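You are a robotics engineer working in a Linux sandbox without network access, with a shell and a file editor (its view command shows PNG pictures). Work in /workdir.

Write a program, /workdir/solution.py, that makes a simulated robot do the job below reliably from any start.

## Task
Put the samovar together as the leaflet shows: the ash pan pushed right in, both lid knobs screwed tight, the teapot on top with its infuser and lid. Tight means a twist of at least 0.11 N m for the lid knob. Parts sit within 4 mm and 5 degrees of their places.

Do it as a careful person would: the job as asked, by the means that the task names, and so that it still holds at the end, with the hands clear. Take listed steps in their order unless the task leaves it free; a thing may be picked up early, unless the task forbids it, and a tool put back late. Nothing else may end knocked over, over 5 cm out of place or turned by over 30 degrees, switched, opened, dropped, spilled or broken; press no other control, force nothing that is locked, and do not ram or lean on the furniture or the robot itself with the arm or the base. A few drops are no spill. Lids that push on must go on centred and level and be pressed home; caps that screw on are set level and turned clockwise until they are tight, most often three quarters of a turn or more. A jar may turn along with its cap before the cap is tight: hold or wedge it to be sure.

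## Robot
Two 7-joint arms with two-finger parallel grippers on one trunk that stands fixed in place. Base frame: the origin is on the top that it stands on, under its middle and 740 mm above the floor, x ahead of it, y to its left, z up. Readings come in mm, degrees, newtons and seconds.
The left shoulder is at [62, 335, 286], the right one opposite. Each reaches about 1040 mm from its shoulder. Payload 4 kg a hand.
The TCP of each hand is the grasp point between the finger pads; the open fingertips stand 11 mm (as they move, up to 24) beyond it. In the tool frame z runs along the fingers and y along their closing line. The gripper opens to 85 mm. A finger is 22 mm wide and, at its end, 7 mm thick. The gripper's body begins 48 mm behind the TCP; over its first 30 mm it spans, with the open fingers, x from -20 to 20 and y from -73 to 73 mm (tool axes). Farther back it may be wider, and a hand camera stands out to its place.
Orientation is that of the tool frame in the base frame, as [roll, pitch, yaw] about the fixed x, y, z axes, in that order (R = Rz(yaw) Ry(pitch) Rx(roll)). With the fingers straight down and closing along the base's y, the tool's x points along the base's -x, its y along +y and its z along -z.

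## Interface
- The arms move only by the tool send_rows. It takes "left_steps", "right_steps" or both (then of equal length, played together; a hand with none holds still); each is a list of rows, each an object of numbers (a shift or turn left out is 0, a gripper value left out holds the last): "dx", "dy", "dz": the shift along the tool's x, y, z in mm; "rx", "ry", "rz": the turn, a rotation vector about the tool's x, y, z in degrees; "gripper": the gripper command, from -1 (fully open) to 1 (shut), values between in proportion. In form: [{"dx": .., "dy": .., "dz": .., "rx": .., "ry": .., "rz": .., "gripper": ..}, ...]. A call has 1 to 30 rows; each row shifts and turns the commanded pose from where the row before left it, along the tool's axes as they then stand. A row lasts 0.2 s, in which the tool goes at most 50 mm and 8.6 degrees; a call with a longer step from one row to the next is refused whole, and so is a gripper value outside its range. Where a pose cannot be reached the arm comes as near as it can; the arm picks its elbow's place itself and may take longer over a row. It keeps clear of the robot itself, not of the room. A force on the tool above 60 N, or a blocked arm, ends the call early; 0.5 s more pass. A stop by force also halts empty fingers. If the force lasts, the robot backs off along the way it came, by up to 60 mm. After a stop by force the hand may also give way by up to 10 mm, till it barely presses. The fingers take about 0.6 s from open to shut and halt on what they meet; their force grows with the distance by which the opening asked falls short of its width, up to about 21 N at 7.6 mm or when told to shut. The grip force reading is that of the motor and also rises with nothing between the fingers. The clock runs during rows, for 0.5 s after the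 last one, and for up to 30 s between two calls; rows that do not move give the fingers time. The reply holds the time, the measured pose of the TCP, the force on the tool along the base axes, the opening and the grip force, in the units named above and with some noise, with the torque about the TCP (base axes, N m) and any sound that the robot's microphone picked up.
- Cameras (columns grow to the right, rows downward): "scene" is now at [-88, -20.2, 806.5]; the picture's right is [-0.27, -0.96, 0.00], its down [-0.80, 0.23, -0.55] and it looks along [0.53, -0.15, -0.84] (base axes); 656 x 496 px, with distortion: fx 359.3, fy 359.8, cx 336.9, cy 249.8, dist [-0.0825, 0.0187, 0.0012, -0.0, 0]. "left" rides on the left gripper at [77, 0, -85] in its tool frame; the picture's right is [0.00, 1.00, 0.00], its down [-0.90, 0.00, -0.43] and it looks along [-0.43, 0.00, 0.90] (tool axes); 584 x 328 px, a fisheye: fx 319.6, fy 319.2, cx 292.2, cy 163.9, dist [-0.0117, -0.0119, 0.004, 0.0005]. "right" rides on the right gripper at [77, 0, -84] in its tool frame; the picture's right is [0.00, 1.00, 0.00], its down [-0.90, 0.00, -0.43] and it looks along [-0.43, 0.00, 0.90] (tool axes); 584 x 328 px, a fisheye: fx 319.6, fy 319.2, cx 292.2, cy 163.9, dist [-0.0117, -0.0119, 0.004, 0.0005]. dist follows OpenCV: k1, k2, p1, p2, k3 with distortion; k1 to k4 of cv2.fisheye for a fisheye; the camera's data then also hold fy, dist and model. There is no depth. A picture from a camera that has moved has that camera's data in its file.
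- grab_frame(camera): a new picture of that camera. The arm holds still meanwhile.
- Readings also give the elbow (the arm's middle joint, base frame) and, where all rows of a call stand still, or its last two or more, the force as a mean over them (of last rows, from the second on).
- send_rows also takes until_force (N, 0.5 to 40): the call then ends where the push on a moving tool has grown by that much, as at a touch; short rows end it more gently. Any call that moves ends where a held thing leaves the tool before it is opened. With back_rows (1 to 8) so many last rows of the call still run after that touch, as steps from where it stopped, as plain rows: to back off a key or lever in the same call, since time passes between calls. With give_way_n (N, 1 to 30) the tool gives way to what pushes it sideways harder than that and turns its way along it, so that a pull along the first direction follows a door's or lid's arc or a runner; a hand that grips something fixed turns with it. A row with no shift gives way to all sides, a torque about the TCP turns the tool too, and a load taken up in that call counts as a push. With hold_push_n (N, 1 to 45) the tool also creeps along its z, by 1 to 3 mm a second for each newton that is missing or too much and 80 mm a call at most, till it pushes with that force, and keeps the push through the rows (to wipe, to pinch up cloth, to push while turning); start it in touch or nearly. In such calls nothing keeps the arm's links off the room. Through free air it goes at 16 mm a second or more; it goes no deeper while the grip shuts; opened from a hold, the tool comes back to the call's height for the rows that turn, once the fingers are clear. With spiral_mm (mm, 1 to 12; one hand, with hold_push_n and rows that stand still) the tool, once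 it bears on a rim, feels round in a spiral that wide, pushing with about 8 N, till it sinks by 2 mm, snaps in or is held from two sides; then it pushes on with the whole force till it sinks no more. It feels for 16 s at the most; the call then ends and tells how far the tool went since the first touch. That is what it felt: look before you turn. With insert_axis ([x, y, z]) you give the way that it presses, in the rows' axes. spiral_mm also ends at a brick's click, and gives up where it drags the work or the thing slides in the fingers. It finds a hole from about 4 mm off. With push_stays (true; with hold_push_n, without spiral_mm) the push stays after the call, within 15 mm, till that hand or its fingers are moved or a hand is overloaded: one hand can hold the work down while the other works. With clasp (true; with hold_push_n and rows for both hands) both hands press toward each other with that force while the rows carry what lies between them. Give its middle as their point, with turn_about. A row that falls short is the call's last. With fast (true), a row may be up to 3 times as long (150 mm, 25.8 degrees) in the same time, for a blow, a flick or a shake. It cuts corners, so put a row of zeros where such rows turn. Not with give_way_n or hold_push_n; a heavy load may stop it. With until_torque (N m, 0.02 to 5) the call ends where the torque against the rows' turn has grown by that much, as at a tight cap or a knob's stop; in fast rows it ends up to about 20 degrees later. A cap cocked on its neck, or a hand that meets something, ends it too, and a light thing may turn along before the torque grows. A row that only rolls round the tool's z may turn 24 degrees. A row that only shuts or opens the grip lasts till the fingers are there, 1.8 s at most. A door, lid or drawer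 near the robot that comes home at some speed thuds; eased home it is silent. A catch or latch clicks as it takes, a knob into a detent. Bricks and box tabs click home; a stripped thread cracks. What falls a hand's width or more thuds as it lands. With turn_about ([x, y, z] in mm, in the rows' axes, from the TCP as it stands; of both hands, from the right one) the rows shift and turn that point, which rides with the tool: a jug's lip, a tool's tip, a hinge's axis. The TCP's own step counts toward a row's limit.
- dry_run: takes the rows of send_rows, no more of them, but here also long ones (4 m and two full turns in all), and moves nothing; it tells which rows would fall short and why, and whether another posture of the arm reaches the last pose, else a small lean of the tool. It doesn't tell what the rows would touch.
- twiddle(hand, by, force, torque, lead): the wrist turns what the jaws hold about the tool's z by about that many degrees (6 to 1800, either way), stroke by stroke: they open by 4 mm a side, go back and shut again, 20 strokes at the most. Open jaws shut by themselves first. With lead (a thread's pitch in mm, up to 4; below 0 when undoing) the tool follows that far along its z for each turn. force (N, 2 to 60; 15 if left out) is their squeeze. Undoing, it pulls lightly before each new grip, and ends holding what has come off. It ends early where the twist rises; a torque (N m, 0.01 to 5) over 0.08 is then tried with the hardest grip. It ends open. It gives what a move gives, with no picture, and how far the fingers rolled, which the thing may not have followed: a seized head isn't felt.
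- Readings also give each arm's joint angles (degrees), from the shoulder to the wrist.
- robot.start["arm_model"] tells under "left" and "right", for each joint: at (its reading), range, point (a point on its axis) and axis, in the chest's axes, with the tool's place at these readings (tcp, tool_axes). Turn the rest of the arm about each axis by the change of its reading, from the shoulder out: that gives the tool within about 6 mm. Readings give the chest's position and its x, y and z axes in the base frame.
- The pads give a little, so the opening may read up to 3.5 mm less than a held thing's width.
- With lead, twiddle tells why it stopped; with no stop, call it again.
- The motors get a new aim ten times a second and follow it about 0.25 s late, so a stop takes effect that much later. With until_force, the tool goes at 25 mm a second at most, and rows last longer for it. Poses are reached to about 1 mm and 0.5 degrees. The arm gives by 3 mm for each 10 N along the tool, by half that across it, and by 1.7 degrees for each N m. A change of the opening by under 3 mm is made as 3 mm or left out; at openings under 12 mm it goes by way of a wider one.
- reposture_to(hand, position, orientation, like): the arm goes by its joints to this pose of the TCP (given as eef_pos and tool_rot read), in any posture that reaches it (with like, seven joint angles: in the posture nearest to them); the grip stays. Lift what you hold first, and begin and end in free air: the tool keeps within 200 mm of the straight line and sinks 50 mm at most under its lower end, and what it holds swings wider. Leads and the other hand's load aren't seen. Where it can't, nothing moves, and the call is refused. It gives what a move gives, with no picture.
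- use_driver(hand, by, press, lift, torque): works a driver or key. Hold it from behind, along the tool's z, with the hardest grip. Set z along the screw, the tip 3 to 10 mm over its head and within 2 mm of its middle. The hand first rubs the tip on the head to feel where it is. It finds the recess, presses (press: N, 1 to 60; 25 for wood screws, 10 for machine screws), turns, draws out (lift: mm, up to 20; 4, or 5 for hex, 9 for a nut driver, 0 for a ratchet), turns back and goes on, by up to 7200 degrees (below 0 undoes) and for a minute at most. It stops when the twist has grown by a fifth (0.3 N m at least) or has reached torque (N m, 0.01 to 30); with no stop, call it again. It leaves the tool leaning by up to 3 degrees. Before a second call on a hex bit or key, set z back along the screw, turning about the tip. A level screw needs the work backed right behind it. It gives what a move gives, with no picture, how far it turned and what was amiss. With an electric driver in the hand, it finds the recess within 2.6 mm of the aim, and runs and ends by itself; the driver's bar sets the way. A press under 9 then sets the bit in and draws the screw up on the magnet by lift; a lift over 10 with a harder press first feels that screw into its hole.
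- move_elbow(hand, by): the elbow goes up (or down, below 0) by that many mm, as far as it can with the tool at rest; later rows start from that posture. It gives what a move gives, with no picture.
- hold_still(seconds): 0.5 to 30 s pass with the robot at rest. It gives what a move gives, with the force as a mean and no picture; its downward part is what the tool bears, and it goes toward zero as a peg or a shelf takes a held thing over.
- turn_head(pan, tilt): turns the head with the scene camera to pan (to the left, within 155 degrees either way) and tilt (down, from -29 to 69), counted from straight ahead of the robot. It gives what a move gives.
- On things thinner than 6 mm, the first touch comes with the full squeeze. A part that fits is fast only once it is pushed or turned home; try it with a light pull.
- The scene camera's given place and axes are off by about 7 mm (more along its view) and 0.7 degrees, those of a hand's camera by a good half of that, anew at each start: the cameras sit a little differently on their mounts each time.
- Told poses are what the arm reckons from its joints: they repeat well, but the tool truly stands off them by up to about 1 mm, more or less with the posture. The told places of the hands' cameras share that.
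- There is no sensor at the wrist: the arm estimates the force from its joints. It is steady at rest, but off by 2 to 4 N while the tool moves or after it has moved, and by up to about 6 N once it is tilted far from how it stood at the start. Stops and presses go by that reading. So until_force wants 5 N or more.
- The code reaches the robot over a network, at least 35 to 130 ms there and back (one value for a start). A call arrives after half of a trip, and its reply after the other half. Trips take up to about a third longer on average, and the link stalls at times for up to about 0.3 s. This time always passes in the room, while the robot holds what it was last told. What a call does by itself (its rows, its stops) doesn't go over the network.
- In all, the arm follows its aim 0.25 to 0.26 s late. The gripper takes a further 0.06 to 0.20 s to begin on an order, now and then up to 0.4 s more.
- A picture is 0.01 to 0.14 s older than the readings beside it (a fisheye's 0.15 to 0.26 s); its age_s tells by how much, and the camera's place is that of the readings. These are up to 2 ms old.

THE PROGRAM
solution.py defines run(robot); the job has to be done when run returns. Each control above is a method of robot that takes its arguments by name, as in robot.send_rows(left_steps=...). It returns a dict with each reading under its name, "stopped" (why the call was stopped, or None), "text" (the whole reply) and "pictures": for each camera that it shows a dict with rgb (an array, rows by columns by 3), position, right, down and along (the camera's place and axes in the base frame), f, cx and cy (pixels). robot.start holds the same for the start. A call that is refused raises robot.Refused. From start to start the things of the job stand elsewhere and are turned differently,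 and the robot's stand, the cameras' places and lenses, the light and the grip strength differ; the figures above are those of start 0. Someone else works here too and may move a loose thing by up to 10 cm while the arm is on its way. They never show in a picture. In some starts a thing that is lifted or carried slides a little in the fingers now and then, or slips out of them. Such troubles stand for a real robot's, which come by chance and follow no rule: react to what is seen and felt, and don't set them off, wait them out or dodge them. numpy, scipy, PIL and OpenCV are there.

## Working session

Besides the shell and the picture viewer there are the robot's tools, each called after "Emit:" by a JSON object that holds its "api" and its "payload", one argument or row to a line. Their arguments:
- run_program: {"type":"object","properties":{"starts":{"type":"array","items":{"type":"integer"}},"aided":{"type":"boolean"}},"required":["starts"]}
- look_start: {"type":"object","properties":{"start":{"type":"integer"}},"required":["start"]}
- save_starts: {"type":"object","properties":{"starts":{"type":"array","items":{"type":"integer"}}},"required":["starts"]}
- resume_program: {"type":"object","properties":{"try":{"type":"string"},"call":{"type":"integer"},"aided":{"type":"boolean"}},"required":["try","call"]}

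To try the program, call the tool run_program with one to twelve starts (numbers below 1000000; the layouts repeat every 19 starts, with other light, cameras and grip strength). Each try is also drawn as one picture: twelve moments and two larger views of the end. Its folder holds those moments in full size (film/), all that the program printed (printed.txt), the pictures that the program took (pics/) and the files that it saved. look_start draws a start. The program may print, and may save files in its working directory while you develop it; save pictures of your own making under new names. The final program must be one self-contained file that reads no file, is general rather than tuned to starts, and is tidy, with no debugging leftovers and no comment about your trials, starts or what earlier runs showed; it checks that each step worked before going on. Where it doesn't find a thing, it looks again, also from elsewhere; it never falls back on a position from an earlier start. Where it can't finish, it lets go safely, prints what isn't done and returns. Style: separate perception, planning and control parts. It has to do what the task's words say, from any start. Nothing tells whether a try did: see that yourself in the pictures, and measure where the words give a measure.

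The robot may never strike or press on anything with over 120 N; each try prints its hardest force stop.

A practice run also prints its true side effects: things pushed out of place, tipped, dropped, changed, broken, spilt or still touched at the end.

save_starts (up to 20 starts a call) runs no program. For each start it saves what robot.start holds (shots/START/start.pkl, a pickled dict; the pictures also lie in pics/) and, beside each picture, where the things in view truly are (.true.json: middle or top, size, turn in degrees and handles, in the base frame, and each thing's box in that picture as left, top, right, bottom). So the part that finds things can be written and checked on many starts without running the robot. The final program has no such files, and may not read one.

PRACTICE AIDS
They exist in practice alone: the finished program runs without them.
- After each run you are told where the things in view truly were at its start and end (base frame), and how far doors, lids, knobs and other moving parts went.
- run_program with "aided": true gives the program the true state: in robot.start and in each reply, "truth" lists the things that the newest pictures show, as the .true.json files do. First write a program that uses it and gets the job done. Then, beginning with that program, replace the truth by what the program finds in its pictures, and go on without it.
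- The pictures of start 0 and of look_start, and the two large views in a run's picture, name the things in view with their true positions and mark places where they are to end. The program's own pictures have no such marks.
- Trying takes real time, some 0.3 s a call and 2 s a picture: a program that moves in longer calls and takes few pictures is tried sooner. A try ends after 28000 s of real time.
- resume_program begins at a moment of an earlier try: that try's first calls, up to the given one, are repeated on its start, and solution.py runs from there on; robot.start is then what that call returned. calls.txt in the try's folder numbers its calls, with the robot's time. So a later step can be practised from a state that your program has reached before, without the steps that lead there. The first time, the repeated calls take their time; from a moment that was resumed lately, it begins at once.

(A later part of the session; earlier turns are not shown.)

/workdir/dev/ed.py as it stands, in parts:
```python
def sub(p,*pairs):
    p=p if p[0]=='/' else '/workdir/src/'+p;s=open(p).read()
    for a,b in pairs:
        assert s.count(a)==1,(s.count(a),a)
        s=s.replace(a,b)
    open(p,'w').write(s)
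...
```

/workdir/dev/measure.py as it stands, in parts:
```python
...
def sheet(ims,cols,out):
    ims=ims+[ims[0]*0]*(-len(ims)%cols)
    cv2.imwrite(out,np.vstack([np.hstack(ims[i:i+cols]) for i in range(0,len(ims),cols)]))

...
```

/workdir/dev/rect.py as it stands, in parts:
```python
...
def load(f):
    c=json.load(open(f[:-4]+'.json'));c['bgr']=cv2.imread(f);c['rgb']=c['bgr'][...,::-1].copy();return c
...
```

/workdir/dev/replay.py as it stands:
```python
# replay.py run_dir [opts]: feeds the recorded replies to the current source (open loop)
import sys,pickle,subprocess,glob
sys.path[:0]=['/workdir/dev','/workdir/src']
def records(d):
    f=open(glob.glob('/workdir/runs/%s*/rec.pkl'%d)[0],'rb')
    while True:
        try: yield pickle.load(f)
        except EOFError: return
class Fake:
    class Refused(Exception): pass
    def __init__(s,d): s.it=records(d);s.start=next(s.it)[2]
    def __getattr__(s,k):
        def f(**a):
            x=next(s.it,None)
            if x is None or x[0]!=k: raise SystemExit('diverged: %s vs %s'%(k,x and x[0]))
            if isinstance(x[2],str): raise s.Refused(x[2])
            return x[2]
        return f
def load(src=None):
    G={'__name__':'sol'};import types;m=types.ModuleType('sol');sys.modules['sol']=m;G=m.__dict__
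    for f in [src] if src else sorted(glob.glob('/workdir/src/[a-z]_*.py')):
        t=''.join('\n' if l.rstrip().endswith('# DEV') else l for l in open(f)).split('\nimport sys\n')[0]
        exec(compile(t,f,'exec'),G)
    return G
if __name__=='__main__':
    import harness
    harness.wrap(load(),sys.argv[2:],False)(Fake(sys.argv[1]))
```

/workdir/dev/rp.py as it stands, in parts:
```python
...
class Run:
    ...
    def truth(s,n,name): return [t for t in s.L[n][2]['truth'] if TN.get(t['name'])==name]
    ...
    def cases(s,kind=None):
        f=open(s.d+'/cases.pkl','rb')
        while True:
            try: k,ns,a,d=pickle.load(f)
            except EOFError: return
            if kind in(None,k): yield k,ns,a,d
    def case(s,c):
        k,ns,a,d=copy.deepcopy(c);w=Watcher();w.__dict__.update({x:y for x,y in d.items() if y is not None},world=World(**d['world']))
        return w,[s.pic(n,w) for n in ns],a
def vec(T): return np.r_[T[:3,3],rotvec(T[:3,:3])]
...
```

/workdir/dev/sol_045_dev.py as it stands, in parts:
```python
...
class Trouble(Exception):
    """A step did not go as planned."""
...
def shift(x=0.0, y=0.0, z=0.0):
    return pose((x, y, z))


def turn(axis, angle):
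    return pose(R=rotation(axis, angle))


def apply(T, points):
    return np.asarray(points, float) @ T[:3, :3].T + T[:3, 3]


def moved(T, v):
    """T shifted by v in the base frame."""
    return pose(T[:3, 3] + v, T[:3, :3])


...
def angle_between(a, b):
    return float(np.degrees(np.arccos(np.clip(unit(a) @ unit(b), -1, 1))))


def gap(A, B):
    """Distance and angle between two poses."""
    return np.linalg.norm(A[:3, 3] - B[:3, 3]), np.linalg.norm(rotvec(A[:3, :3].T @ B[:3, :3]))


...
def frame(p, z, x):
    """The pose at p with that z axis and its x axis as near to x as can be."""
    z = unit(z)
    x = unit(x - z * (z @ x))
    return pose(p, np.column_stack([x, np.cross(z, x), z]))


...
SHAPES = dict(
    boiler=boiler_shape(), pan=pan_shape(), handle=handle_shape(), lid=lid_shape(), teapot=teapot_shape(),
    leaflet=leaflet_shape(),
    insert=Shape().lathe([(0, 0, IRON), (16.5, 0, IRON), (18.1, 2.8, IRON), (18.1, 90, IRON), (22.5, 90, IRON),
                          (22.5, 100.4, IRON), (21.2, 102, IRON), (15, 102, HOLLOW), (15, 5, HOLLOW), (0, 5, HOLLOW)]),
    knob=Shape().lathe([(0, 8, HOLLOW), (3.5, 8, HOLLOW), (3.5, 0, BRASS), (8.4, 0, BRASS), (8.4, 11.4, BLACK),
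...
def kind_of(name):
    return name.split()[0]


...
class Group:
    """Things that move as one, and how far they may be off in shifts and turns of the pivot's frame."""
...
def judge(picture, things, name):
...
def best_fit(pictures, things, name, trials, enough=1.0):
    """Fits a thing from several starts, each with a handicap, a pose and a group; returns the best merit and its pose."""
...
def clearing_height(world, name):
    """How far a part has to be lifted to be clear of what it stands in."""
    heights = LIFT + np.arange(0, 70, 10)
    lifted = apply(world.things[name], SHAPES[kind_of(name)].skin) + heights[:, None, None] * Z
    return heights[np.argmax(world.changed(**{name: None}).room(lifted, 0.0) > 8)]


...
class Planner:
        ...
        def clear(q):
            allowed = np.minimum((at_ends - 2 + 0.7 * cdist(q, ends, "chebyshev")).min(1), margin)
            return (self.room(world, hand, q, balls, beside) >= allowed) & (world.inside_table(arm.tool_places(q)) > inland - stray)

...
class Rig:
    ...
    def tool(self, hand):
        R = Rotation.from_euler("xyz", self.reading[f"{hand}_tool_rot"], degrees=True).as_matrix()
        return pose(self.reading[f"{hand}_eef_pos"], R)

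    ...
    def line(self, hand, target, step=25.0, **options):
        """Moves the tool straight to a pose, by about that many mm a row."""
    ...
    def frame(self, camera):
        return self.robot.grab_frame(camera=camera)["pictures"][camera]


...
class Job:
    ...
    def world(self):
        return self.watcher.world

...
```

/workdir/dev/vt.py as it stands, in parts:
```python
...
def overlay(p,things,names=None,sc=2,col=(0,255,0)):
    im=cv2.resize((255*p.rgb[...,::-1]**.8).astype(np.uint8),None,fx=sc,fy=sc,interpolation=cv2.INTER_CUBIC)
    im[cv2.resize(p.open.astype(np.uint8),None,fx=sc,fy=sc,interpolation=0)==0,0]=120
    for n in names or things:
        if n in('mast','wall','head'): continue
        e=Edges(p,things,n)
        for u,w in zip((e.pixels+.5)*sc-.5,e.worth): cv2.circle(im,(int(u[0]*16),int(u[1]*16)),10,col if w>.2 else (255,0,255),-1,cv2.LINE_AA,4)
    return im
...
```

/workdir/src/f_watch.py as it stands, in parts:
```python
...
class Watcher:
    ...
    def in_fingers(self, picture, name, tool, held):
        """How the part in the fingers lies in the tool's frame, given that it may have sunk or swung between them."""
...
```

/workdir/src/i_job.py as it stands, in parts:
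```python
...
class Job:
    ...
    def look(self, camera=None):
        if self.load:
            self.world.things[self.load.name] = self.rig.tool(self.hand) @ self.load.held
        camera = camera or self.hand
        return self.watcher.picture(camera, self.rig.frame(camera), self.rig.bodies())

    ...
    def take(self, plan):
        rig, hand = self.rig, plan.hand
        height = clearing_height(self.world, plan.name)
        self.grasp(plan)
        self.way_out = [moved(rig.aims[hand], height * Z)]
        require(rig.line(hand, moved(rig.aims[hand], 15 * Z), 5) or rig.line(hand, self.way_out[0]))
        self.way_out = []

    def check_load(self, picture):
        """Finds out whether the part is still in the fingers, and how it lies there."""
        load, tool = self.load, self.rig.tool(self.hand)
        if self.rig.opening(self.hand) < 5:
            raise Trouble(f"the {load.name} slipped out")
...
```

```bash
cd /workdir && cat dev/harness.py | head -150; cat dev/once.py dev/drops.py dev/drops2.py; ls runs | tail -60 | tr '\n' ' '
```

```text
# tracing + recording of all robot replies (for offline replay)
import pickle,time,json,warnings,numpy as np,traceback,sys,zlib
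np.set_printoptions(suppress=True,linewidth=220,precision=2)
NAMES={'samovar boiler':'boiler','ash pan':'pan','tap handle':'handle','charcoal insert':'insert','boiler lid':'lid','teapot ring':'ring','enamel teapot':'teapot','tea infuser':'infuser','teapot lid':'potlid','lid knob':'knob','small parts block':'block','samovar leaflet':'leaflet'}
class Rec:
    def __init__(s,robot,record):
        s.r=robot;s.start=robot.start;s.Refused=robot.Refused;s.f=open('rec.pkl','wb') if record else None;s.n=0;s.truth=robot.start.get('truth');s.put(('start',{},robot.start))
    def put(s,x):
        if s.f: pickle.dump(x,s.f);s.f.flush()
    def __getattr__(s,k):
        def f(**a):
            s.n+=1
            try: r=getattr(s.r,k)(**a)
            except s.Refused as e: s.put((k,a,str(e)));raise
            s.put((k,a,r))
            if k=='grab_frame': s.truth=r.get('truth')
            return r
        return f
def wrap(G,opts,record=True):
    g=type('G',(),{})();g.__dict__=G;run0=G['run'];S={}
    out=open('trace.txt','w') if record else sys.stdout
    def P(*a): print('[%d t%.0f c%.0f]'%(S['rec'].n,S['job'].rig.reading['time_s'],time.process_time()-S['c0']),*a,flush=True,file=out)
    def both(t):
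        P(t)
        if record: print(S['rec'].n,t.replace('Trouble: ','').replace('stopped ','')[:52],flush=True)
    G['print']=both
    def after(cls,name,fn):
        f=getattr(cls,name)
        def w(self,*a,**k):
            r=f(self,*a,**k)
            try: fn(self,r,*a,**k)
            except Exception: traceback.print_exc(file=sys.stdout)
            return r
        setattr(cls,name,w)
    def before(cls,name,fn):
        f=getattr(cls,name)
        def w(self,*a,**k):
            fn(self,*a,**k);return f(self,*a,**k)
        setattr(cls,name,w)
    def vec(T): return np.r_[T[:3,3],g.rotvec(T[:3,:3])]
    def tr(name,T=None):
        t=S['rec'].truth;w=S['job'].world
        if not t or (T is None and name not in w.things): return ''
        T=w.things[name] if T is None else T;k=g.kind_of(name);c=g.apply(T,g.SHAPES[k].centre)
        L=[x for x in t if NAMES.get(x['name'])==k]
        if not L: return ''
        x=min(L,key=lambda x:np.linalg.norm(c-x['centre']))
        return '<%s est-true %s yaw %s tilt %.1f/%s>'%(name,(c-x['centre']).round(1),'%.1f'%g.wrap(g.heading(T[:3,0])-x['yaw'],360/g.REPEATS[k]) if g.REPEATS[k]<24 else '-',g.angle_between(T[:3,2],g.Z),x['tilt'])
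    G['P'],G['tr'],G['S']=P,tr,S
    before(g.Job,'__init__',lambda j,r:S.update(job=j))
    def mv(rig,r,hand,aim,control,args):
        T=rig.tool(hand);rd=rig.reading;guard='until_force' in args or 'until_torque' in args
        q=np.array(args['like']) if 'like' in args else None
        if r or guard or rd.get('heard') or (q is not None and np.abs(rig.posture(hand)-q).max()>8):
            P('   ',control[:4],hand,'at',T[:3,3].round(1),'err',(T[:3,3]-aim[:3,3]).round(1),'F',rig.force(hand),'op',rig.opening(hand),rd.get('heard') or '',(r or '')[:70],'' if q is None else (q.round(),rig.posture(hand).round()))
    after(g.Rig,'move',mv)
    after(g.Rig,'twiddle',lambda rig,r,hand,**k:P('    twiddle',rig.tool(hand)[:3,3],rig.posture(hand).round(),{k:v for k,v in rig.reading.items() if not k.startswith(('left','right','chest','text','pictures','truth','head '))}))
    W=g.Watcher
    after(W,'read_room',lambda w,r,p:P('room',w.world.table[1]*2,'drawings %.1f'%w.drawings,w.world.things['leaflet'][:2,3].round(),tr('leaflet'),tr('boiler')))
    after(W,'calibrate_hand',lambda w,r,p:P('mount',p[0].camera,vec(w.mounts[p[0].camera]),[round(g.judge(x,w.world.things,'boiler').quality,2) for x in p],tr('boiler')))
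    after(W,'calibrate_head',lambda w,r,p:P('mount scene',vec(w.mounts['scene'])))
    def rv0(w,p,*a): S['old']=dict(w.world.things)
    def rv(w,r,p,*a):
        ch=['%s %s'%(n,'new' if n not in S['old'] else '%.0f'%np.linalg.norm(g.apply(S['old'][n],g.SHAPES[g.kind_of(n)].centre)-w.world.middle(n))) for n,T in w.world.things.items() if n not in S['old'] or np.linalg.norm(g.apply(S['old'][n],g.SHAPES[g.kind_of(n)].centre)-w.world.middle(n))>6]
        if ch or w.missing(): P('  review',p.camera,'changed',ch,'missing',w.missing())
    before(W,'review',rv0);after(W,'review',rv)
    def qs(w,ps,n): return ' '.join('%.2f/%.2f/%.2f'%(v.share,v.edges,v.colours) for v in (g.judge(p,w.world.things,n) for p in ps))
    after(W,'measure',lambda w,r,ps,n:n in w.world.fitted or P('  measure',n,w.world.middle(n).round(1),qs(w,ps,n),tr(n)))
    def ins(w,r,ps,seat):
        n=seat.name;goal=w.world.goal(seat);T=g.nearest_alike(g.kind_of(n),w.world.things[n],goal)
        P('  inspect',n,r,'off',vec(g.inverse(goal)@T),qs(w,ps,n),tr(n))
    after(W,'inspect',ins)
    def fs0(w,*a,**k): S['b']=w.world.things['boiler']
    before(W,'follow_samovar',fs0)
    after(W,'follow_samovar',lambda w,r,p,f=None:P("  samovar moved",vec(g.inverse(S['b'])@w.world.things['boiler'])[[0,1,5]],qs(w,[p],'lid' if 'lid' in w.world.fitted else 'boiler'),tr('boiler'),tr('lid') if 'lid' in w.world.fitted else ''))
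    def inf(w,r,p,n,tool,held):
        if r is None: P('  in fingers',n,'unseen',tr(n));return
        l=S['job'].load;s=g.shift(z=15);v=g.judge(p,{**w.world.things,n:tool@r},n)
        P('  in fingers',n,vec(g.inverse(s)@r@g.inverse(l.taken)@s),'%.2f/%.2f/%.2f'%(v.share,v.edges,v.colours),'op',S['job'].rig.opening(S['job'].hand),tr(n,tool@l.taken))
    after(W,'in_fingers',inf)
    before(g.Job,'take',lambda j,t:P('TAKE',t.name,t.hand,'seat' if t.seated else 'table %s'%t.place.T[:2,3].round(),'lean',t.grip.lean,'w',t.grip.width,'cost %.0f'%t.cost,t.pick.q.round(),t.place.q.round()))
    before(g.Job,'look_at',lambda j,p,*a:P('LOOK AT',p))
    after(g.Job,'insert',lambda j,r,seat,T:P('  inserted',seat.name,'short %.1f'%(j.rig.tool(j.hand)[2,3]-T[2,3])))
    after(g.Job,'push_pan',lambda j,r,seat,T:P('  pan short %.1f'%((j.tool_for(j.world.goal(seat))-j.rig.tool(j.hand))[:3,3]@j.world.goal(seat)[:3,1])))
    before(g.Job,'shunt',lambda j,h,st,c:P('SHUNT',h,vec(g.inverse(c[0])@c[-1])))
    def dump(j,seat):
        P('STATE',seat.name);w=j.watcher;pickle.dump((dict(w.__dict__,world=w.world.__dict__),j.planner.parks,j.hand,j.done),open('state%d.pkl'%S['rec'].n,'wb'))
    before(g.Job,'advance',dump)
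    def restore(path):
        def survey(j):
            d,j.planner.parks,j.hand,*x=pickle.load(open(path,'rb'));j.watcher.__dict__.update(d,world=g.World(**d['world']));j.done=set(x[0] if x else j.world.fitted);j.world.fitted=set(j.world.fitted)
            for n,T in j.world.things.items(): j.world.things[n]=g.pose(T[:3,3],g.Rotation.from_matrix(T[:3,:3]).as_matrix())
        g.Job.survey=survey
    G['restore']=restore
    after(W,'sight_samovar',lambda w,r,p:P('  sight samovar',p.camera,r,qs(w,[p],'lid' if 'lid' in w.world.fitted else 'boiler'),tr('boiler')))
    def case(kind):
        def f(w,ps,*a):
            if record: pickle.dump((kind,[p.n for p in (ps if isinstance(ps,list) else [ps])],a,dict(w.__dict__,world=dict(w.world.__dict__),spots=None,searched=None)),S.setdefault('cases',None) or S.__setitem__('cases',open('cases.pkl','wb')) or S['cases']);S['cases'].flush()
        before(W,kind,f)
    for k in ('in_fingers','measure','follow_samovar','review','sight_samovar'): case(k)
    after(W,'picture',lambda w,r,*a:setattr(r,'n',S['rec'].n))
    def run(robot):
        warnings.simplefilter('ignore');S['c0']=time.process_time();S['rec']=Rec(robot,record);t0=time.time()
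        for o in opts: exec(open(o).read() if o.endswith('.py') else o,G)
        try: run0(S['rec'])
        except Exception: traceback.print_exc(file=sys.stdout)
        both('END real %.0f s'%(time.time()-t0))
    return run
def _as(j):
    j.survey();j.work_on()
Job.assemble=_as
PATIENCE=6
# practice only: lets go of each part once at a random place on its way
_travel=Job.travel;DROPPED=set();RND=[]
def _tr(j,q,hand=None):
    if not RND: RND.append(np.random.default_rng(int(abs(j.rig.robot.start['pictures']['scene']['f'])*1000)))
    r=RND[0]
    if j.load and hand in (None,j.hand) and j.load.name not in DROPPED and (r.random()<(0.25 if j.load.name in('pan','handle','knob 1','knob 2') else 0.75) or DROPPED.add(j.load.name)):
        rig,h=j.rig,j.hand;world,balls=j.surroundings(h);path=j.planner.route(world,h,rig.posture(h),q,balls,rig.posture(other(h)))
        if path is not None:
            DROPPED.add(j.load.name);Q=np.vstack([rig.posture(h),path]);L=np.abs(np.diff(Q,axis=0)).max(1);s=r.random()*L.sum()
            for a,b,l in zip(Q,Q[1:],L):
                b=a+(b-a)*min(1,s/l)
                for wp in np.linspace(a,b,int(np.abs(b-a).max()/70)+2)[1:]: require(rig.swing_to(h,wp))
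                s-=l
                if s<=0: break
            rig.open_to(h,rig.opening(h)+6);rig.open_to(h,0)
            raise Trouble('FORCED %s %s'%(j.load.name,rig.tool(h)[:3,3].round()))
    _travel(j,q,hand)
Job.travel=_tr
PATIENCE=11
# practice only: lets go of some parts once over the samovar, beside their seat; skips pan and handle
_lower=Job.lower_in;DROPPED=set();RND=[]
def _lo(j,T,seat):
    if not RND: RND.append(np.random.default_rng(int(abs(j.rig.robot.start['pictures']['scene']['f'])*1000)))
    r=RND[0];rig,h=j.rig,j.hand
    if seat.name not in DROPPED:
        DROPPED.add(seat.name)
        if r.random()<dict(insert=.35,lid=.35).get(seat.name,.35 if seat.thread else .7):
            v=rotation(Z,360*r.random())@X*(18+47*r.random());c=j.world.things['boiler'][:3,3]
            require(rig.line(h,moved(rig.aims[h],(c+v-j.world.middle(seat.name))*(1,1,0)+8*Z)))
            rig.open_to(h,rig.opening(h)+6);rig.open_to(h,0)
            raise Trouble('FORCED %s %.0f'%(seat.name,np.linalg.norm(v)))
    _lower(j,T,seat)
Job.lower_in=_lo
def _as(j):
    j.done={'pan','handle'}
    if any(succeeds(j.survey) for _ in range(3)): j.work_on()
Job.assemble=_as
PATIENCE=8
028_start201 029_start184 030_start209 030_start210 030_start211 030_start212 030_start213 030_start214 030_start215 030_start216 030_start217 030_start218 031_start215 032_start217 033_start217 034_start219 034_start220 034_start221 034_start222 034_start223 034_start224 034_start225 034_start226 034_start227 034_start228 034_start229 034_start230 035_start231 035_start232 035_start233 035_start234 035_start235 035_start236 036_start224 036_start225 036_start237 036_start238 036_start239 036_start240 036_start241 036_start242 036_start243 036_start244 036_start245 036_start246 037_start246 038_start246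 039_start246 045_start1013 045_start1029 045_start1030 045_start1036 045_start1042 045_start1044 045_start1050 045_start1057 045_start1067 045_start1068 045_start1074 045_start242 
```

```bash
cd /workdir && cat > /tmp/sw.py <<'E'
from rp import *
import time
R=Run('045_start1067')
for c in R.cases('in_fingers'):
    if c[1][0] not in (382,387): continue
    w,ps,a=R.case(c);name,tool,held=a;p=ps[0]
    pads, T = frame(apply(tool, 15 * Z), tool[:3, 1], -Z), tool @ held
    g=Group([name], pads, (4, 0, 0.4, 4, 0, 8))
    g2=Group([name], pads, (4, 4, 0.4, 4, 4, 8))
    t=time.time()
    for ang in range(36,325,12):
        out=[]
        for gg in g,g2:
            m,S=best_fit([p],w.world.things,name,[(0,pads@turn(Z,ang)@inverse(pads)@T,gg)])
            out.append('%.2f %s'%(m,vec(inverse(pads)@S@inverse(T)@pads).round()))
        print(c[1],ang,*out)
    print(time.time()-t)
E
dev/py /tmp/sw.py
```

```text
[382] 36 0.02 [-0. -0.  0.  2. -1. 36.] 0.03 [ 0.  1.  0.  3.  0. 36.]
[382] 48 0.03 [-1.  0.  0. -1.  0. 46.] 0.03 [ 1. -3. -0.  4.  1. 49.]
[382] 60 0.04 [ 1. -0. -0. -1.  1. 61.] 0.04 [ 3. -3. -0.  2.  0. 63.]
[382] 72 0.02 [ 1. -0.  0.  0. -0. 73.] 0.02 [ 0.  1.  0. -0. -1. 73.]
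[382] 84 0.01 [-2.  0. -0.  1. -1. 82.] 0.01 [ 1. -5. -0. -0.  1. 84.]
[382] 96 0.03 [  2.   0.  -0.   2.  -2. 100.] 0.04 [-3.  3. -0.  2. -2. 94.]
[382] 108 0.02 [  2.   0.  -1.   2.  -3. 110.] 0.03 [  1.   2.   0.   1.  -2. 110.]
[382] 120 0.05 [ -1.  -0.   0.  -1.   2. 119.] 0.05 [ -1.   0.   0.   1.   2. 118.]
[382] 132 0.06 [  2.   0.   0.   1.  -2. 134.] 0.06 [  2.   0.   0.   1.   2. 134.]
[382] 144 0.03 [  2.   0.   0.   2.  -6. 144.] 0.03 [  2.  -0.   0.   3.   2. 145.]
[382] 156 0.02 [  2.   0.  -0.   1.  -2. 158.] 0.01 [  0.   1.   0.   2.  -0. 154.]
[382] 168 0.01 [  1.  -0.   0.   0.  -0. 167.] 0.01 [  1.  -1.   0.  -0.  -0. 167.]
[382] 180 0.00 [  -1.    0.   -0.   -0.   -0. -177.] 0.00 [  -1.   -0.   -0.   -0.   -0. -177.]
[382] 192 0.07 [   1.   -0.   -1.   -0.   -4. -164.] 0.08 [   2.   -5.   -0.    3.    1. -159.]
[382] 204 0.13 [   0.    0.   -0.   -1.   -5. -150.] 0.14 [   2.   -4.   -0.   -2.    1. -142.]
[382] 216 0.23 [   4.   -0.   -1.   -1.   -4. -135.] 0.21 [   2.   -8.    0.   -2.   -1. -130.]
[382] 228 0.12 [   2.    0.    1.    3.    7. -129.] 0.14 [   2.    5.   -0.   -3.   -1. -133.]
[382] 240 0.13 [   2.    0.   -1.    0.    0. -123.] 0.17 [   3.    7.   -0.   -2.   -1. -130.]
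[382] 252 0.08 [   0.   -0.   -0.    0.    1. -113.] 0.12 [   1.   -7.    0.    1.    2. -112.]
[382] 264 0.09 [  -0.   -0.    0.    0.    0. -100.] 0.11 [ -0.  -9.   0.   0.  -0. -98.]
[382] 276 0.19 [  2.  -0.  -0.   2.   2. -72.] 0.16 [  2.  -2.  -1.   0.   0. -73.]
[382] 288 0.27 [  2.   0.  -0.   1.   1. -69.] 0.28 [  2.   1.  -0.   4.  -1. -70.]
[382] 300 0.27 [  2.   0.  -0.   1.   1. -69.] 0.28 [  2.  -5.  -0.  -2.   3. -66.]
[382] 312 0.09 [ -0.   0.   1.  -3.  -1. -45.] 0.13 [  1.   3.   0.  -4.  -5. -52.]
[382] 324 0.06 [ -1.   0.  -0.   3.   1. -37.] 0.07 [ -2.   3.  -0.  -0.   1. -35.]
1.4958624839782715
[387] 36 0.01 [-2.  0. -0. -1.  0. 33.] 0.01 [-2. -1. -0.  2.  0. 34.]
[387] 48 0.01 [-2. -0. -0.  1. -1. 46.] 0.02 [-3.  2.  0.  2.  1. 44.]
[387] 60 0.02 [-1.  0.  0. -3.  2. 60.] 0.03 [ 0. -1. -0.  5.  1. 61.]
[387] 72 0.02 [ 1. -0.  0.  0. -0. 70.] 0.03 [-1.  2.  0. -1. -2. 72.]
[387] 84 0.01 [-1. -0.  0.  1. -1. 82.] 0.01 [-1.  2. -0.  4. -0. 83.]
[387] 96 0.02 [-2. -0. -0. -1.  1. 92.] 0.02 [-2.  3. -0. -4. -1. 95.]
[387] 108 0.02 [ -2.   0.  -0.   0.  -1. 106.] 0.03 [ -3.   2.   0.   4.  -3. 105.]
[387] 120 0.04 [ -1.   0.  -0.  -1.   1. 118.] 0.04 [ -2.   5.  -0.  -2.   3. 117.]
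[387] 132 0.06 [  2.   0.   0.  -0.   1. 134.] 0.07 [  2.   0.   0.  -1.  -2. 134.]
[387] 144 0.03 [  0.  -0.   0.   0.  -1. 143.] 0.03 [  0.  -1.   0.   1.  -1. 143.]
[387] 156 0.02 [ -1.   0.  -0.  -0.   0. 156.] 0.02 [ -0.   0.   0.  -1.  -1. 157.]
[387] 168 0.00 [ -0.   0.  -0.   0.  -0. 168.] 0.00 [ -0.   0.  -0.   0.  -0. 168.]
[387] 180 0.00 [  -1.    0.    0.    0.    0. -180.] 0.00 [  -0.    0.   -0.   -0.    0. -179.]
[387] 192 0.07 [   2.   -0.   -0.   -0.   -2. -161.] 0.08 [   2.   -3.   -0.    2.    1. -158.]
[387] 204 0.10 [   0.    0.   -0.   -0.   -2. -152.] 0.10 [   1.    2.   -0.   -1.   -1. -154.]
[387] 216 0.24 [   4.   -0.   -1.   -1.   -4. -133.] 0.23 [   2.   -8.    0.   -2.   -4. -129.]
[387] 228 0.12 [   1.    0.    1.    3.    6. -133.] 0.15 [   3.    5.    0.    8.    4. -133.]
[387] 240 0.13 [   2.    0.   -1.    0.    1. -122.] 0.17 [   3.    7.    0.   -2.   -1. -130.]
[387] 252 0.08 [   2.   -0.   -1.    1.    1. -114.] 0.13 [   1.   -8.    0.    1.    2. -112.]
[387] 264 0.08 [   0.   -0.   -0.   -0.   -0. -101.] 0.16 [   0.   -8.    0.    0.   -0. -102.]
[387] 276 0.19 [  2.   0.  -0.   2.   2. -70.] 0.13 [  1.  -6.   0.  -2.  -2. -78.]
[387] 288 0.18 [  2.   0.   0.   3.   2. -70.] 0.19 [  2.   1.   0.   1.   1. -70.]
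[387] 300 0.17 [  1.   0.  -0.   1.   1. -68.] 0.23 [  2.  -5.   0.  -3.   5. -66.]
[387] 312 0.08 [  0.   0.   1.   5.   2. -46.] 0.08 [  2.   7.  -1.   4.  -2. -52.]
[387] 324 0.03 [  1.   0.  -0.  -1.  -0. -34.] 0.04 [  1.   8.   0.  -2.  -3. -37.]
1.6550302505493164
```

```bash
cd /workdir && cat > /tmp/sw.py <<'E'
from rp import *
import time
R=Run('045_start1067');ims=[]
for c in R.cases('in_fingers'):
    if c[1][0] not in (382,): continue
    w,ps,a=R.case(c);name,tool,held=a;p=ps[0]
    pads, T = frame(apply(tool, 15 * Z), tool[:3, 1], -Z), tool @ held
    g=Group([name], pads, (4, 0, 0.4, 4, 0, 8))
    g2=Group([name], pads, (4, 4, 0.4, 4, 4, 8))
    m,S=best_fit([p],w.world.things,name,[(0,pads@turn(Z,290)@inverse(pads)@T,g)])
    th={**w.world.things,name:S};print(judge(p,th,name))
    ims.append(overlay(p,th,[name],sc=1.5))
    m,S=best_fit([p],w.world.things,name,[(0,pads@shift(dx,dy)@turn(Z,290)@inverse(pads)@T@turn(Z,yaw),g2) for dx in (-6,0,6) for dy in (-8,0,8) for yaw in (-15,0,15)])
    th={**w.world.things,name:S};print(judge(p,th,name),vec(inverse(pads)@S@inverse(T)@pads).round(),apply(S,SHAPES['teapot'].centre),angle_between(S[:3,2],Z),R.truth(382,'teapot'))
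    ims.append(overlay(p,th,[name],sc=1.5))
sheet(ims,2)
E
dev/py /tmp/sw.py
```

```text
Verdict(share=0.8671726755218216, edges=np.float64(0.357726424855787), colours=np.float32(0.74110687), area=np.float64(24429.102684044192))
Verdict(share=0.89272030651341, edges=np.float64(0.7049218631589539), colours=np.float32(0.86182815), area=np.float64(22911.68279831877)) [  6.  -4.  -0. -11.  11. -72.] [398.07 146.16 292.63] 72.92460464314514 [{'name': 'enamel teapot', 'centre': [399.0, 146.0, 294.0], 'size': [146.0, 80.0, 72.0], 'yaw': -66.0, 'tilt': 74, 'foot_top_z': [207.0, 381.0]}]
```

View /tmp/m.png

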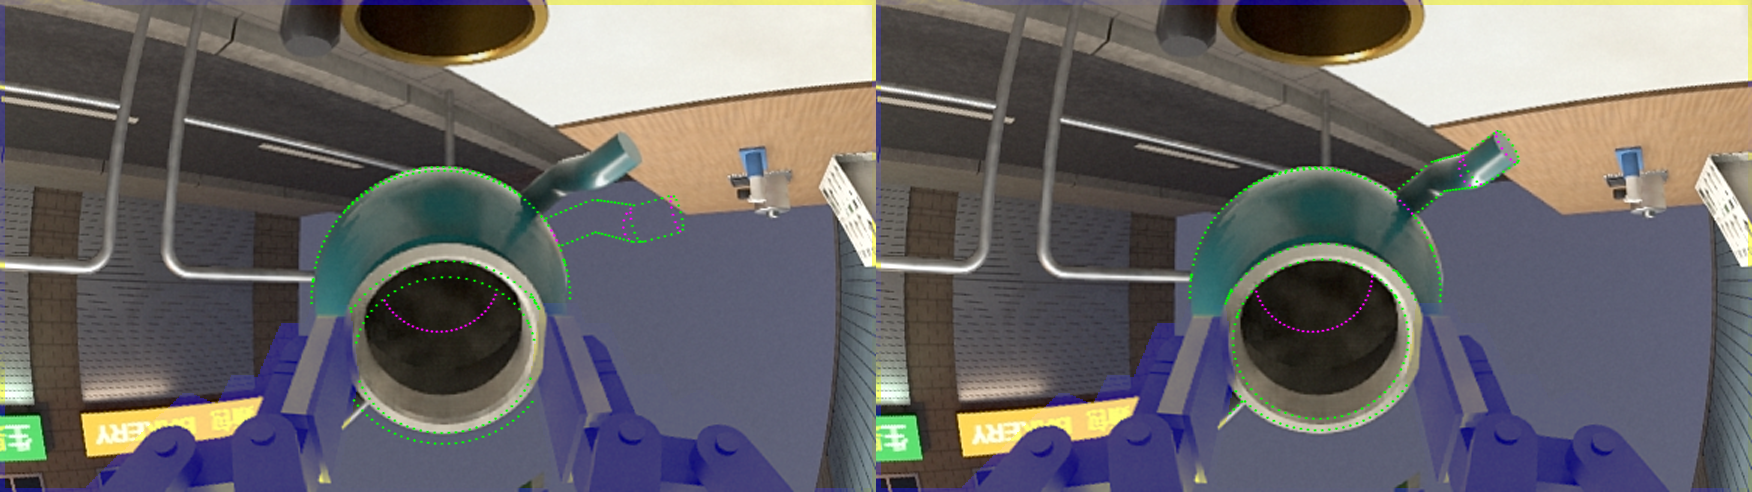

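```bash
cd /workdir && cat dev/ed.py && cat > /tmp/e.py <<'E'
from ed import *
sub('f_watch.py',('''        pads, T = frame(apply(tool, 15 * Z), tool[:3, 1], -Z), tool @ held
        sunk, swung = (Group([name], pads, (4, 0, 0.4, 4 * (name in ("lid", "teapot")), 0, angle)) for angle in (0, 8))
        trials = [(0.1 * bool(drop), moved(T, drop * pads[:3, 0]), sunk) for drop in (0, 5, 10, 15, -5)]
        trials += [(0.15 + 0.05 * bool(drop or angle), pads @ shift(drop) @ turn(Z, angle) @ inverse(pads) @ T, swung)
                   for drop in (0, 6) for angle in (0, 12, -12, 25, -25)]
        merit, seen = best_fit([picture], self.world.things, name, trials, 0.8)
        return inverse(tool) @ seen if merit > 0.35 else held
''','''        pads, T, things = frame(apply(tool, 15 * Z), tool[:3, 1], -Z), tool @ held, self.world.things

        def slid(drop, angle=0):
            return pads @ shift(drop) @ turn(Z, angle) @ inverse(pads) @ T

        sunk, swung = (Group([name], pads, (4, 0, 0.4, 4 * (name in ("lid", "teapot")), 0, angle)) for angle in (0, 8))
        trials = [(0.1 * bool(drop), slid(drop), sunk) for drop in (0, 5, 10, 15, -5)]
        trials += [(0.15 + 0.05 * bool(drop or angle), slid(drop, angle), swung) for drop in (0, 6) for angle in (0, 12, -12, 25, -25)]
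        merit, seen = best_fit([picture], things, name, trials, 0.8)
        if merit <= 0.35:
            anyhow = Group([name], pads, (4, 4, 0.4, 4, 4, 8))
            T = best_fit([picture], things, name, [(0.0, slid(0, angle), anyhow) for angle in range(0, 360, 12)])[1]
            trials = [(0.17, slid(drop) @ turn(Z, yaw), anyhow) for drop in (0, 6, -6) for yaw in (0, 15, -15)]
            merit, seen = best_fit([picture], things, name, trials)
        return inverse(tool) @ seen if merit > 0.35 else held
'''))
sub('i_job.py',('''        rig, hand = self.rig, plan.hand
        height = clearing_height(self.world, plan.name)
''','''        """Grasps a part and lifts it. One that lay on its side may swing round by its weight."""
        rig, hand = self.rig, plan.hand
        height, tilt = clearing_height(self.world, plan.name), angle_between(self.world.things[plan.name][:3, 2], Z)
'''),('''or rig.line(hand, self.way_out[0]))
        self.way_out = []
''','''or rig.line(hand, self.way_out[0]))
        self.way_out = []
        if tilt > 20:
            self.check_load(self.look())
            if gap(self.load.held, self.load.taken)[1] > 20:
                raise Trouble(f"the {plan.name} has swung round in the fingers")
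'''))
E
dev/py /tmp/e.py && cat > /tmp/sw.py <<'E'
from rp import *
import time,f_watch
bf=f_watch.best_fit;C=[]
def b2(*a):
    r=bf(*a);C.append(r[0]);return r
f_watch.best_fit=b2
for d in sorted(glob.glob('/workdir/runs/0[34]*/cases.pkl')):
    if not glob.glob(d.replace('cases','rec')): continue
    try: R=Run(d.split('/')[-2])
    except Exception as e: print(d,e);continue
    n=0
    for c in R.cases('in_fingers'):
        try: w,ps,a=R.case(c)
        except Exception as e: print(d,'skip',repr(e)[:50]);break
        name,tool,held=a;p=ps[0];C.clear();n+=1
        r=w.in_fingers(p,*a)
        if len(C)>1: print(d.split('/')[-2],c[1],name,np.round(C,2),'gap',np.round(gap(r,held),1),'est',apply(tool@r,SHAPES[kind_of(name)].centre).round(),round(angle_between((tool@r)[:3,2],Z)),[(t['centre'],t['tilt']) for t in R.truth(c[1][0],kind_of(name))] if 'truth' in R.L[c[1][0]][2] else '',flush=True)
E
timeout 550 dev/py /tmp/sw.py
```

```text
def sub(p,*pairs):
    p=p if p[0]=='/' else '/workdir/src/'+p;s=open(p).read()
    for a,b in pairs:
        assert s.count(a)==1,(s.count(a),a)
        s=s.replace(a,b)
    open(p,'w').write(s)
def cut(f,a,b,new):
    p='/workdir/src/'+f;s=open(p).read();i=s.index(a);j=s.index(b,i);open(p,'w').write(s[:i]+new+s[j:])
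030_start209 [383] ring [0.28 0.34 0.17] gap [0. 0.] est [ 422. -203.  232.] 0 [([423.0, -202.0, 217.0], 0)]
034_start228 [412] ring [0.18 0.37 0.2 ] gap [0. 0.] est [ 413. -195.  232.] 0 [([413.0, -195.0, 231.0], 10)]
034_start228 [414] ring [0.23 0.39 0.23] gap [0. 0.] est [ 411. -197.  213.] 0 [([411.0, -198.0, 212.0], 10)]
034_start228 [418] ring [0.2  0.4  0.24] gap [0. 0.] est [ 412. -198.  205.] 0 [([412.0, -198.0, 204.0], 9)]
034_start228 [423] ring [0.19 0.39 0.22] gap [0. 0.] est [ 412. -197.  205.] 0 [([412.0, -197.0, 204.0], 9)]
034_start228 [428] ring [0.19 0.39 0.22] gap [0. 0.] est [ 411. -197.  205.] 0 [([411.0, -197.0, 204.0], 9)]
034_start228 [433] ring [0.22 0.37 0.2 ] gap [0. 0.] est [ 412. -197.  204.] 0 [([412.0, -197.0, 204.0], 8)]
034_start228 [438] ring [0.22 0.44 0.27] gap [0. 0.] est [ 411. -197.  205.] 0 [([411.0, -198.0, 204.0], 9)]
034_start228 [443] ring [0.21 0.36 0.2 ] gap [0. 0.] est [ 411. -196.  204.] 0 [([411.0, -197.0, 204.0], 8)]
034_start228 [448] ring [0.23 0.4  0.23] gap [0. 0.] est [ 412. -198.  205.] 0 [([412.0, -198.0, 204.0], 8)]
034_start228 [453] ring [0.27 0.42 0.25] gap [0. 0.] est [ 413. -197.  208.] 1 [([413.0, -198.0, 208.0], 7)]
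034_start228 [458] ring [0.23 0.38 0.21] gap [0. 0.] est [ 410. -197.  204.] 0 [([410.0, -197.0, 204.0], 8)]
034_start228 [463] ring [0.19 0.35 0.18] gap [0. 0.] est [ 412. -196.  204.] 0 [([412.0, -196.0, 203.0], 6)]
034_start228 [468] ring [0.22 0.32 0.15] gap [0. 0.] est [ 410. -198.  204.] 0 [([410.0, -198.0, 203.0], 6)]
034_start228 [473] ring [0.2  0.33 0.15] gap [0. 0.] est [ 410. -196.  203.] 0 [([410.0, -196.0, 202.0], 5)]
035_start235 [169] pan [0.35 0.43 0.29] gap [0. 0.] est [575. 125.  84.] 0 [([575.0, 123.0, 78.0], 177)]
035_start235 [198] pan [0.25 0.49 0.33] gap [0. 0.] est [228. 110.  90.] 0 [([228.0, 110.0, 88.0], 173)]
035_start235 [209] pan [0.26 0.54 0.45] gap [ 57.2 163.1] est [162. 119.  45.] 163 [([227.0, 109.0, 28.0], 173)]
036_start237 [249] knob 1 [0.31 0.31 0.16] gap [0. 0.] est [403.  65. 228.] 0 [([403.0, 66.0, 228.0], 1), ([514.0, -124.0, 11.0], 90)]
036_start237 [371] ring [0.32 0.34 0.17] gap [0. 0.] est [422.  14. 233.] 0 [([423.0, 13.0, 233.0], 0)]
036_start237 [373] ring [0.28 0.3  0.13] gap [0. 0.] est [422.  14. 213.] 0 [([423.0, 13.0, 214.0], 0)]
036_start239 [380] knob 2 [0.35 0.36 0.19] gap [0. 0.] est [341.  93. 228.] 0 [([340.0, 92.0, 228.0], 0), ([426.0, 21.0, 192.0], 0)]
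036_start239 [414] ring [0.34 0.39 0.22] gap [0. 0.] est [385.  59. 213.] 0 [([386.0, 58.0, 213.0], 0)]
045_start1042 [308] knob 2 [0.32 0.33 0.16] gap [0. 0.] est [190. 229. 210.] 0 [([190.0, 229.0, 210.0], 0), ([276.0, 159.0, 192.0], 0)]
045_start1067 [382] teapot [0.04 0.28 0.28] gap [0. 0.] est [365. 142. 276.] 0 [([399.0, 146.0, 294.0], 74)]
045_start1067 [384] teapot [0.02 0.25 0.26] gap [0. 0.] est [364. 143. 257.] 0 [([398.0, 148.0, 275.0], 74)]
045_start1067 [387] teapot [0.01 0.23 0.1 ] gap [0. 0.] est [363. 143. 240.] 0 [([397.0, 146.0, 258.0], 74)]
```

```bash
cd /workdir && for d in runs/03[0456]* runs/045*; do [ -f $d/trace.txt ] || continue; n=$(grep -c "Trouble:.*held thing left\|slipped out" $d/trace.txt); echo "$(basename $d) drops=$n $(grep -B40 "Trouble:.*held thing left\|slipped out" $d/trace.txt | grep -a "TAKE\|Trouble:.*held thing left\|slipped out" | awk '/TAKE/{p=$5} /Trouble/{printf "%s ",p}') | $(grep -a "assembled\|Not done" $d/trace.txt | cut -c1-70)"; done | grep -v "drops=0.*assembled"; ls -d runs/03[0456]* runs/045* | wc -l
```

```text
030_start209 drops=4 ring ring ring ring  | [912 t2048 c414] Not done: potlid
030_start210 drops=0  | [436 t1091 c196] Not done: ring, teapot, infuser, potlid
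030_start211 drops=0  | [254 t686 c99] Not done: knob 2, ring, teapot, infuser, potlid
030_start212 drops=0  | [165 t354 c82] Not done: lid, knob 1, knob 2, ring, teapot, infuser, p
030_start213 drops=0  | [480 t1147 c194] Not done: ring, teapot, infuser, potlid
030_start214 drops=0  | [632 t1432 c378] Not done: ring
030_start215 drops=4 insert insert knob potlid  | [437 t879 c122] Not done: potlid
030_start216 drops=0  | [221 t609 c150] Not done: insert, lid, knob 1, knob 2, ring, teapot, i
030_start217 drops=0  | [429 t1027 c182] Not done: ring, teapot, infuser, potlid
030_start218 drops=0  | [116 t247 c54] Not done: lid, knob 1, knob 2, ring, teapot, infuser, p
034_start224 drops=0  | [386 t555 c87] Not done: handle, insert, lid, knob 1, knob 2, ring, te
034_start225 drops=0  | [606 t956 c103] Not done: knob 2, ring, teapot, infuser, potlid
034_start226 drops=1 teapot  | [451 t915 c115] The samovar is assembled.
034_start227 drops=2 pan knob  | [790 t1595 c501] The samovar is assembled.
035_start234 drops=0  | [284 t633 c212] Not done: pan
035_start235 drops=1 pan  | [314 t787 c275] Not done: pan
036_start225 drops=0  | [391 t980 c203] Not done: knob 1, knob 2, ring, teapot, infuser, potli
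036_start238 drops=4 pan lid lid knob  | [578 t1164 c181] The samovar is assembled.
036_start239 drops=2 pan knob  | [505 t970 c134] The samovar is assembled.
036_start242 drops=0  | [251 t974 c631] Not done: pan, handle, insert, lid, knob 1, knob 2, ri
036_start246 drops=0  | [482 t1080 c203] Not done: knob 1, knob 2, ring, teapot, infuser, potl
045_start1057 drops=2 lid knob  | [506 t999 c130] The samovar is assembled.
045_start1067 drops=2 teapot teapot  | [550 t1301 c262] Not done: teapot, infuser, potlid
045_start1068 drops=2 ring ring  | [454 t924 c103] The samovar is assembled.
045_start1074 drops=2 knob potlid  | [502 t1059 c150] The samovar is assembled.
045_start242 drops=4 pan pan knob knob  | [519 t1051 c150] The samovar is assembled.
52
```

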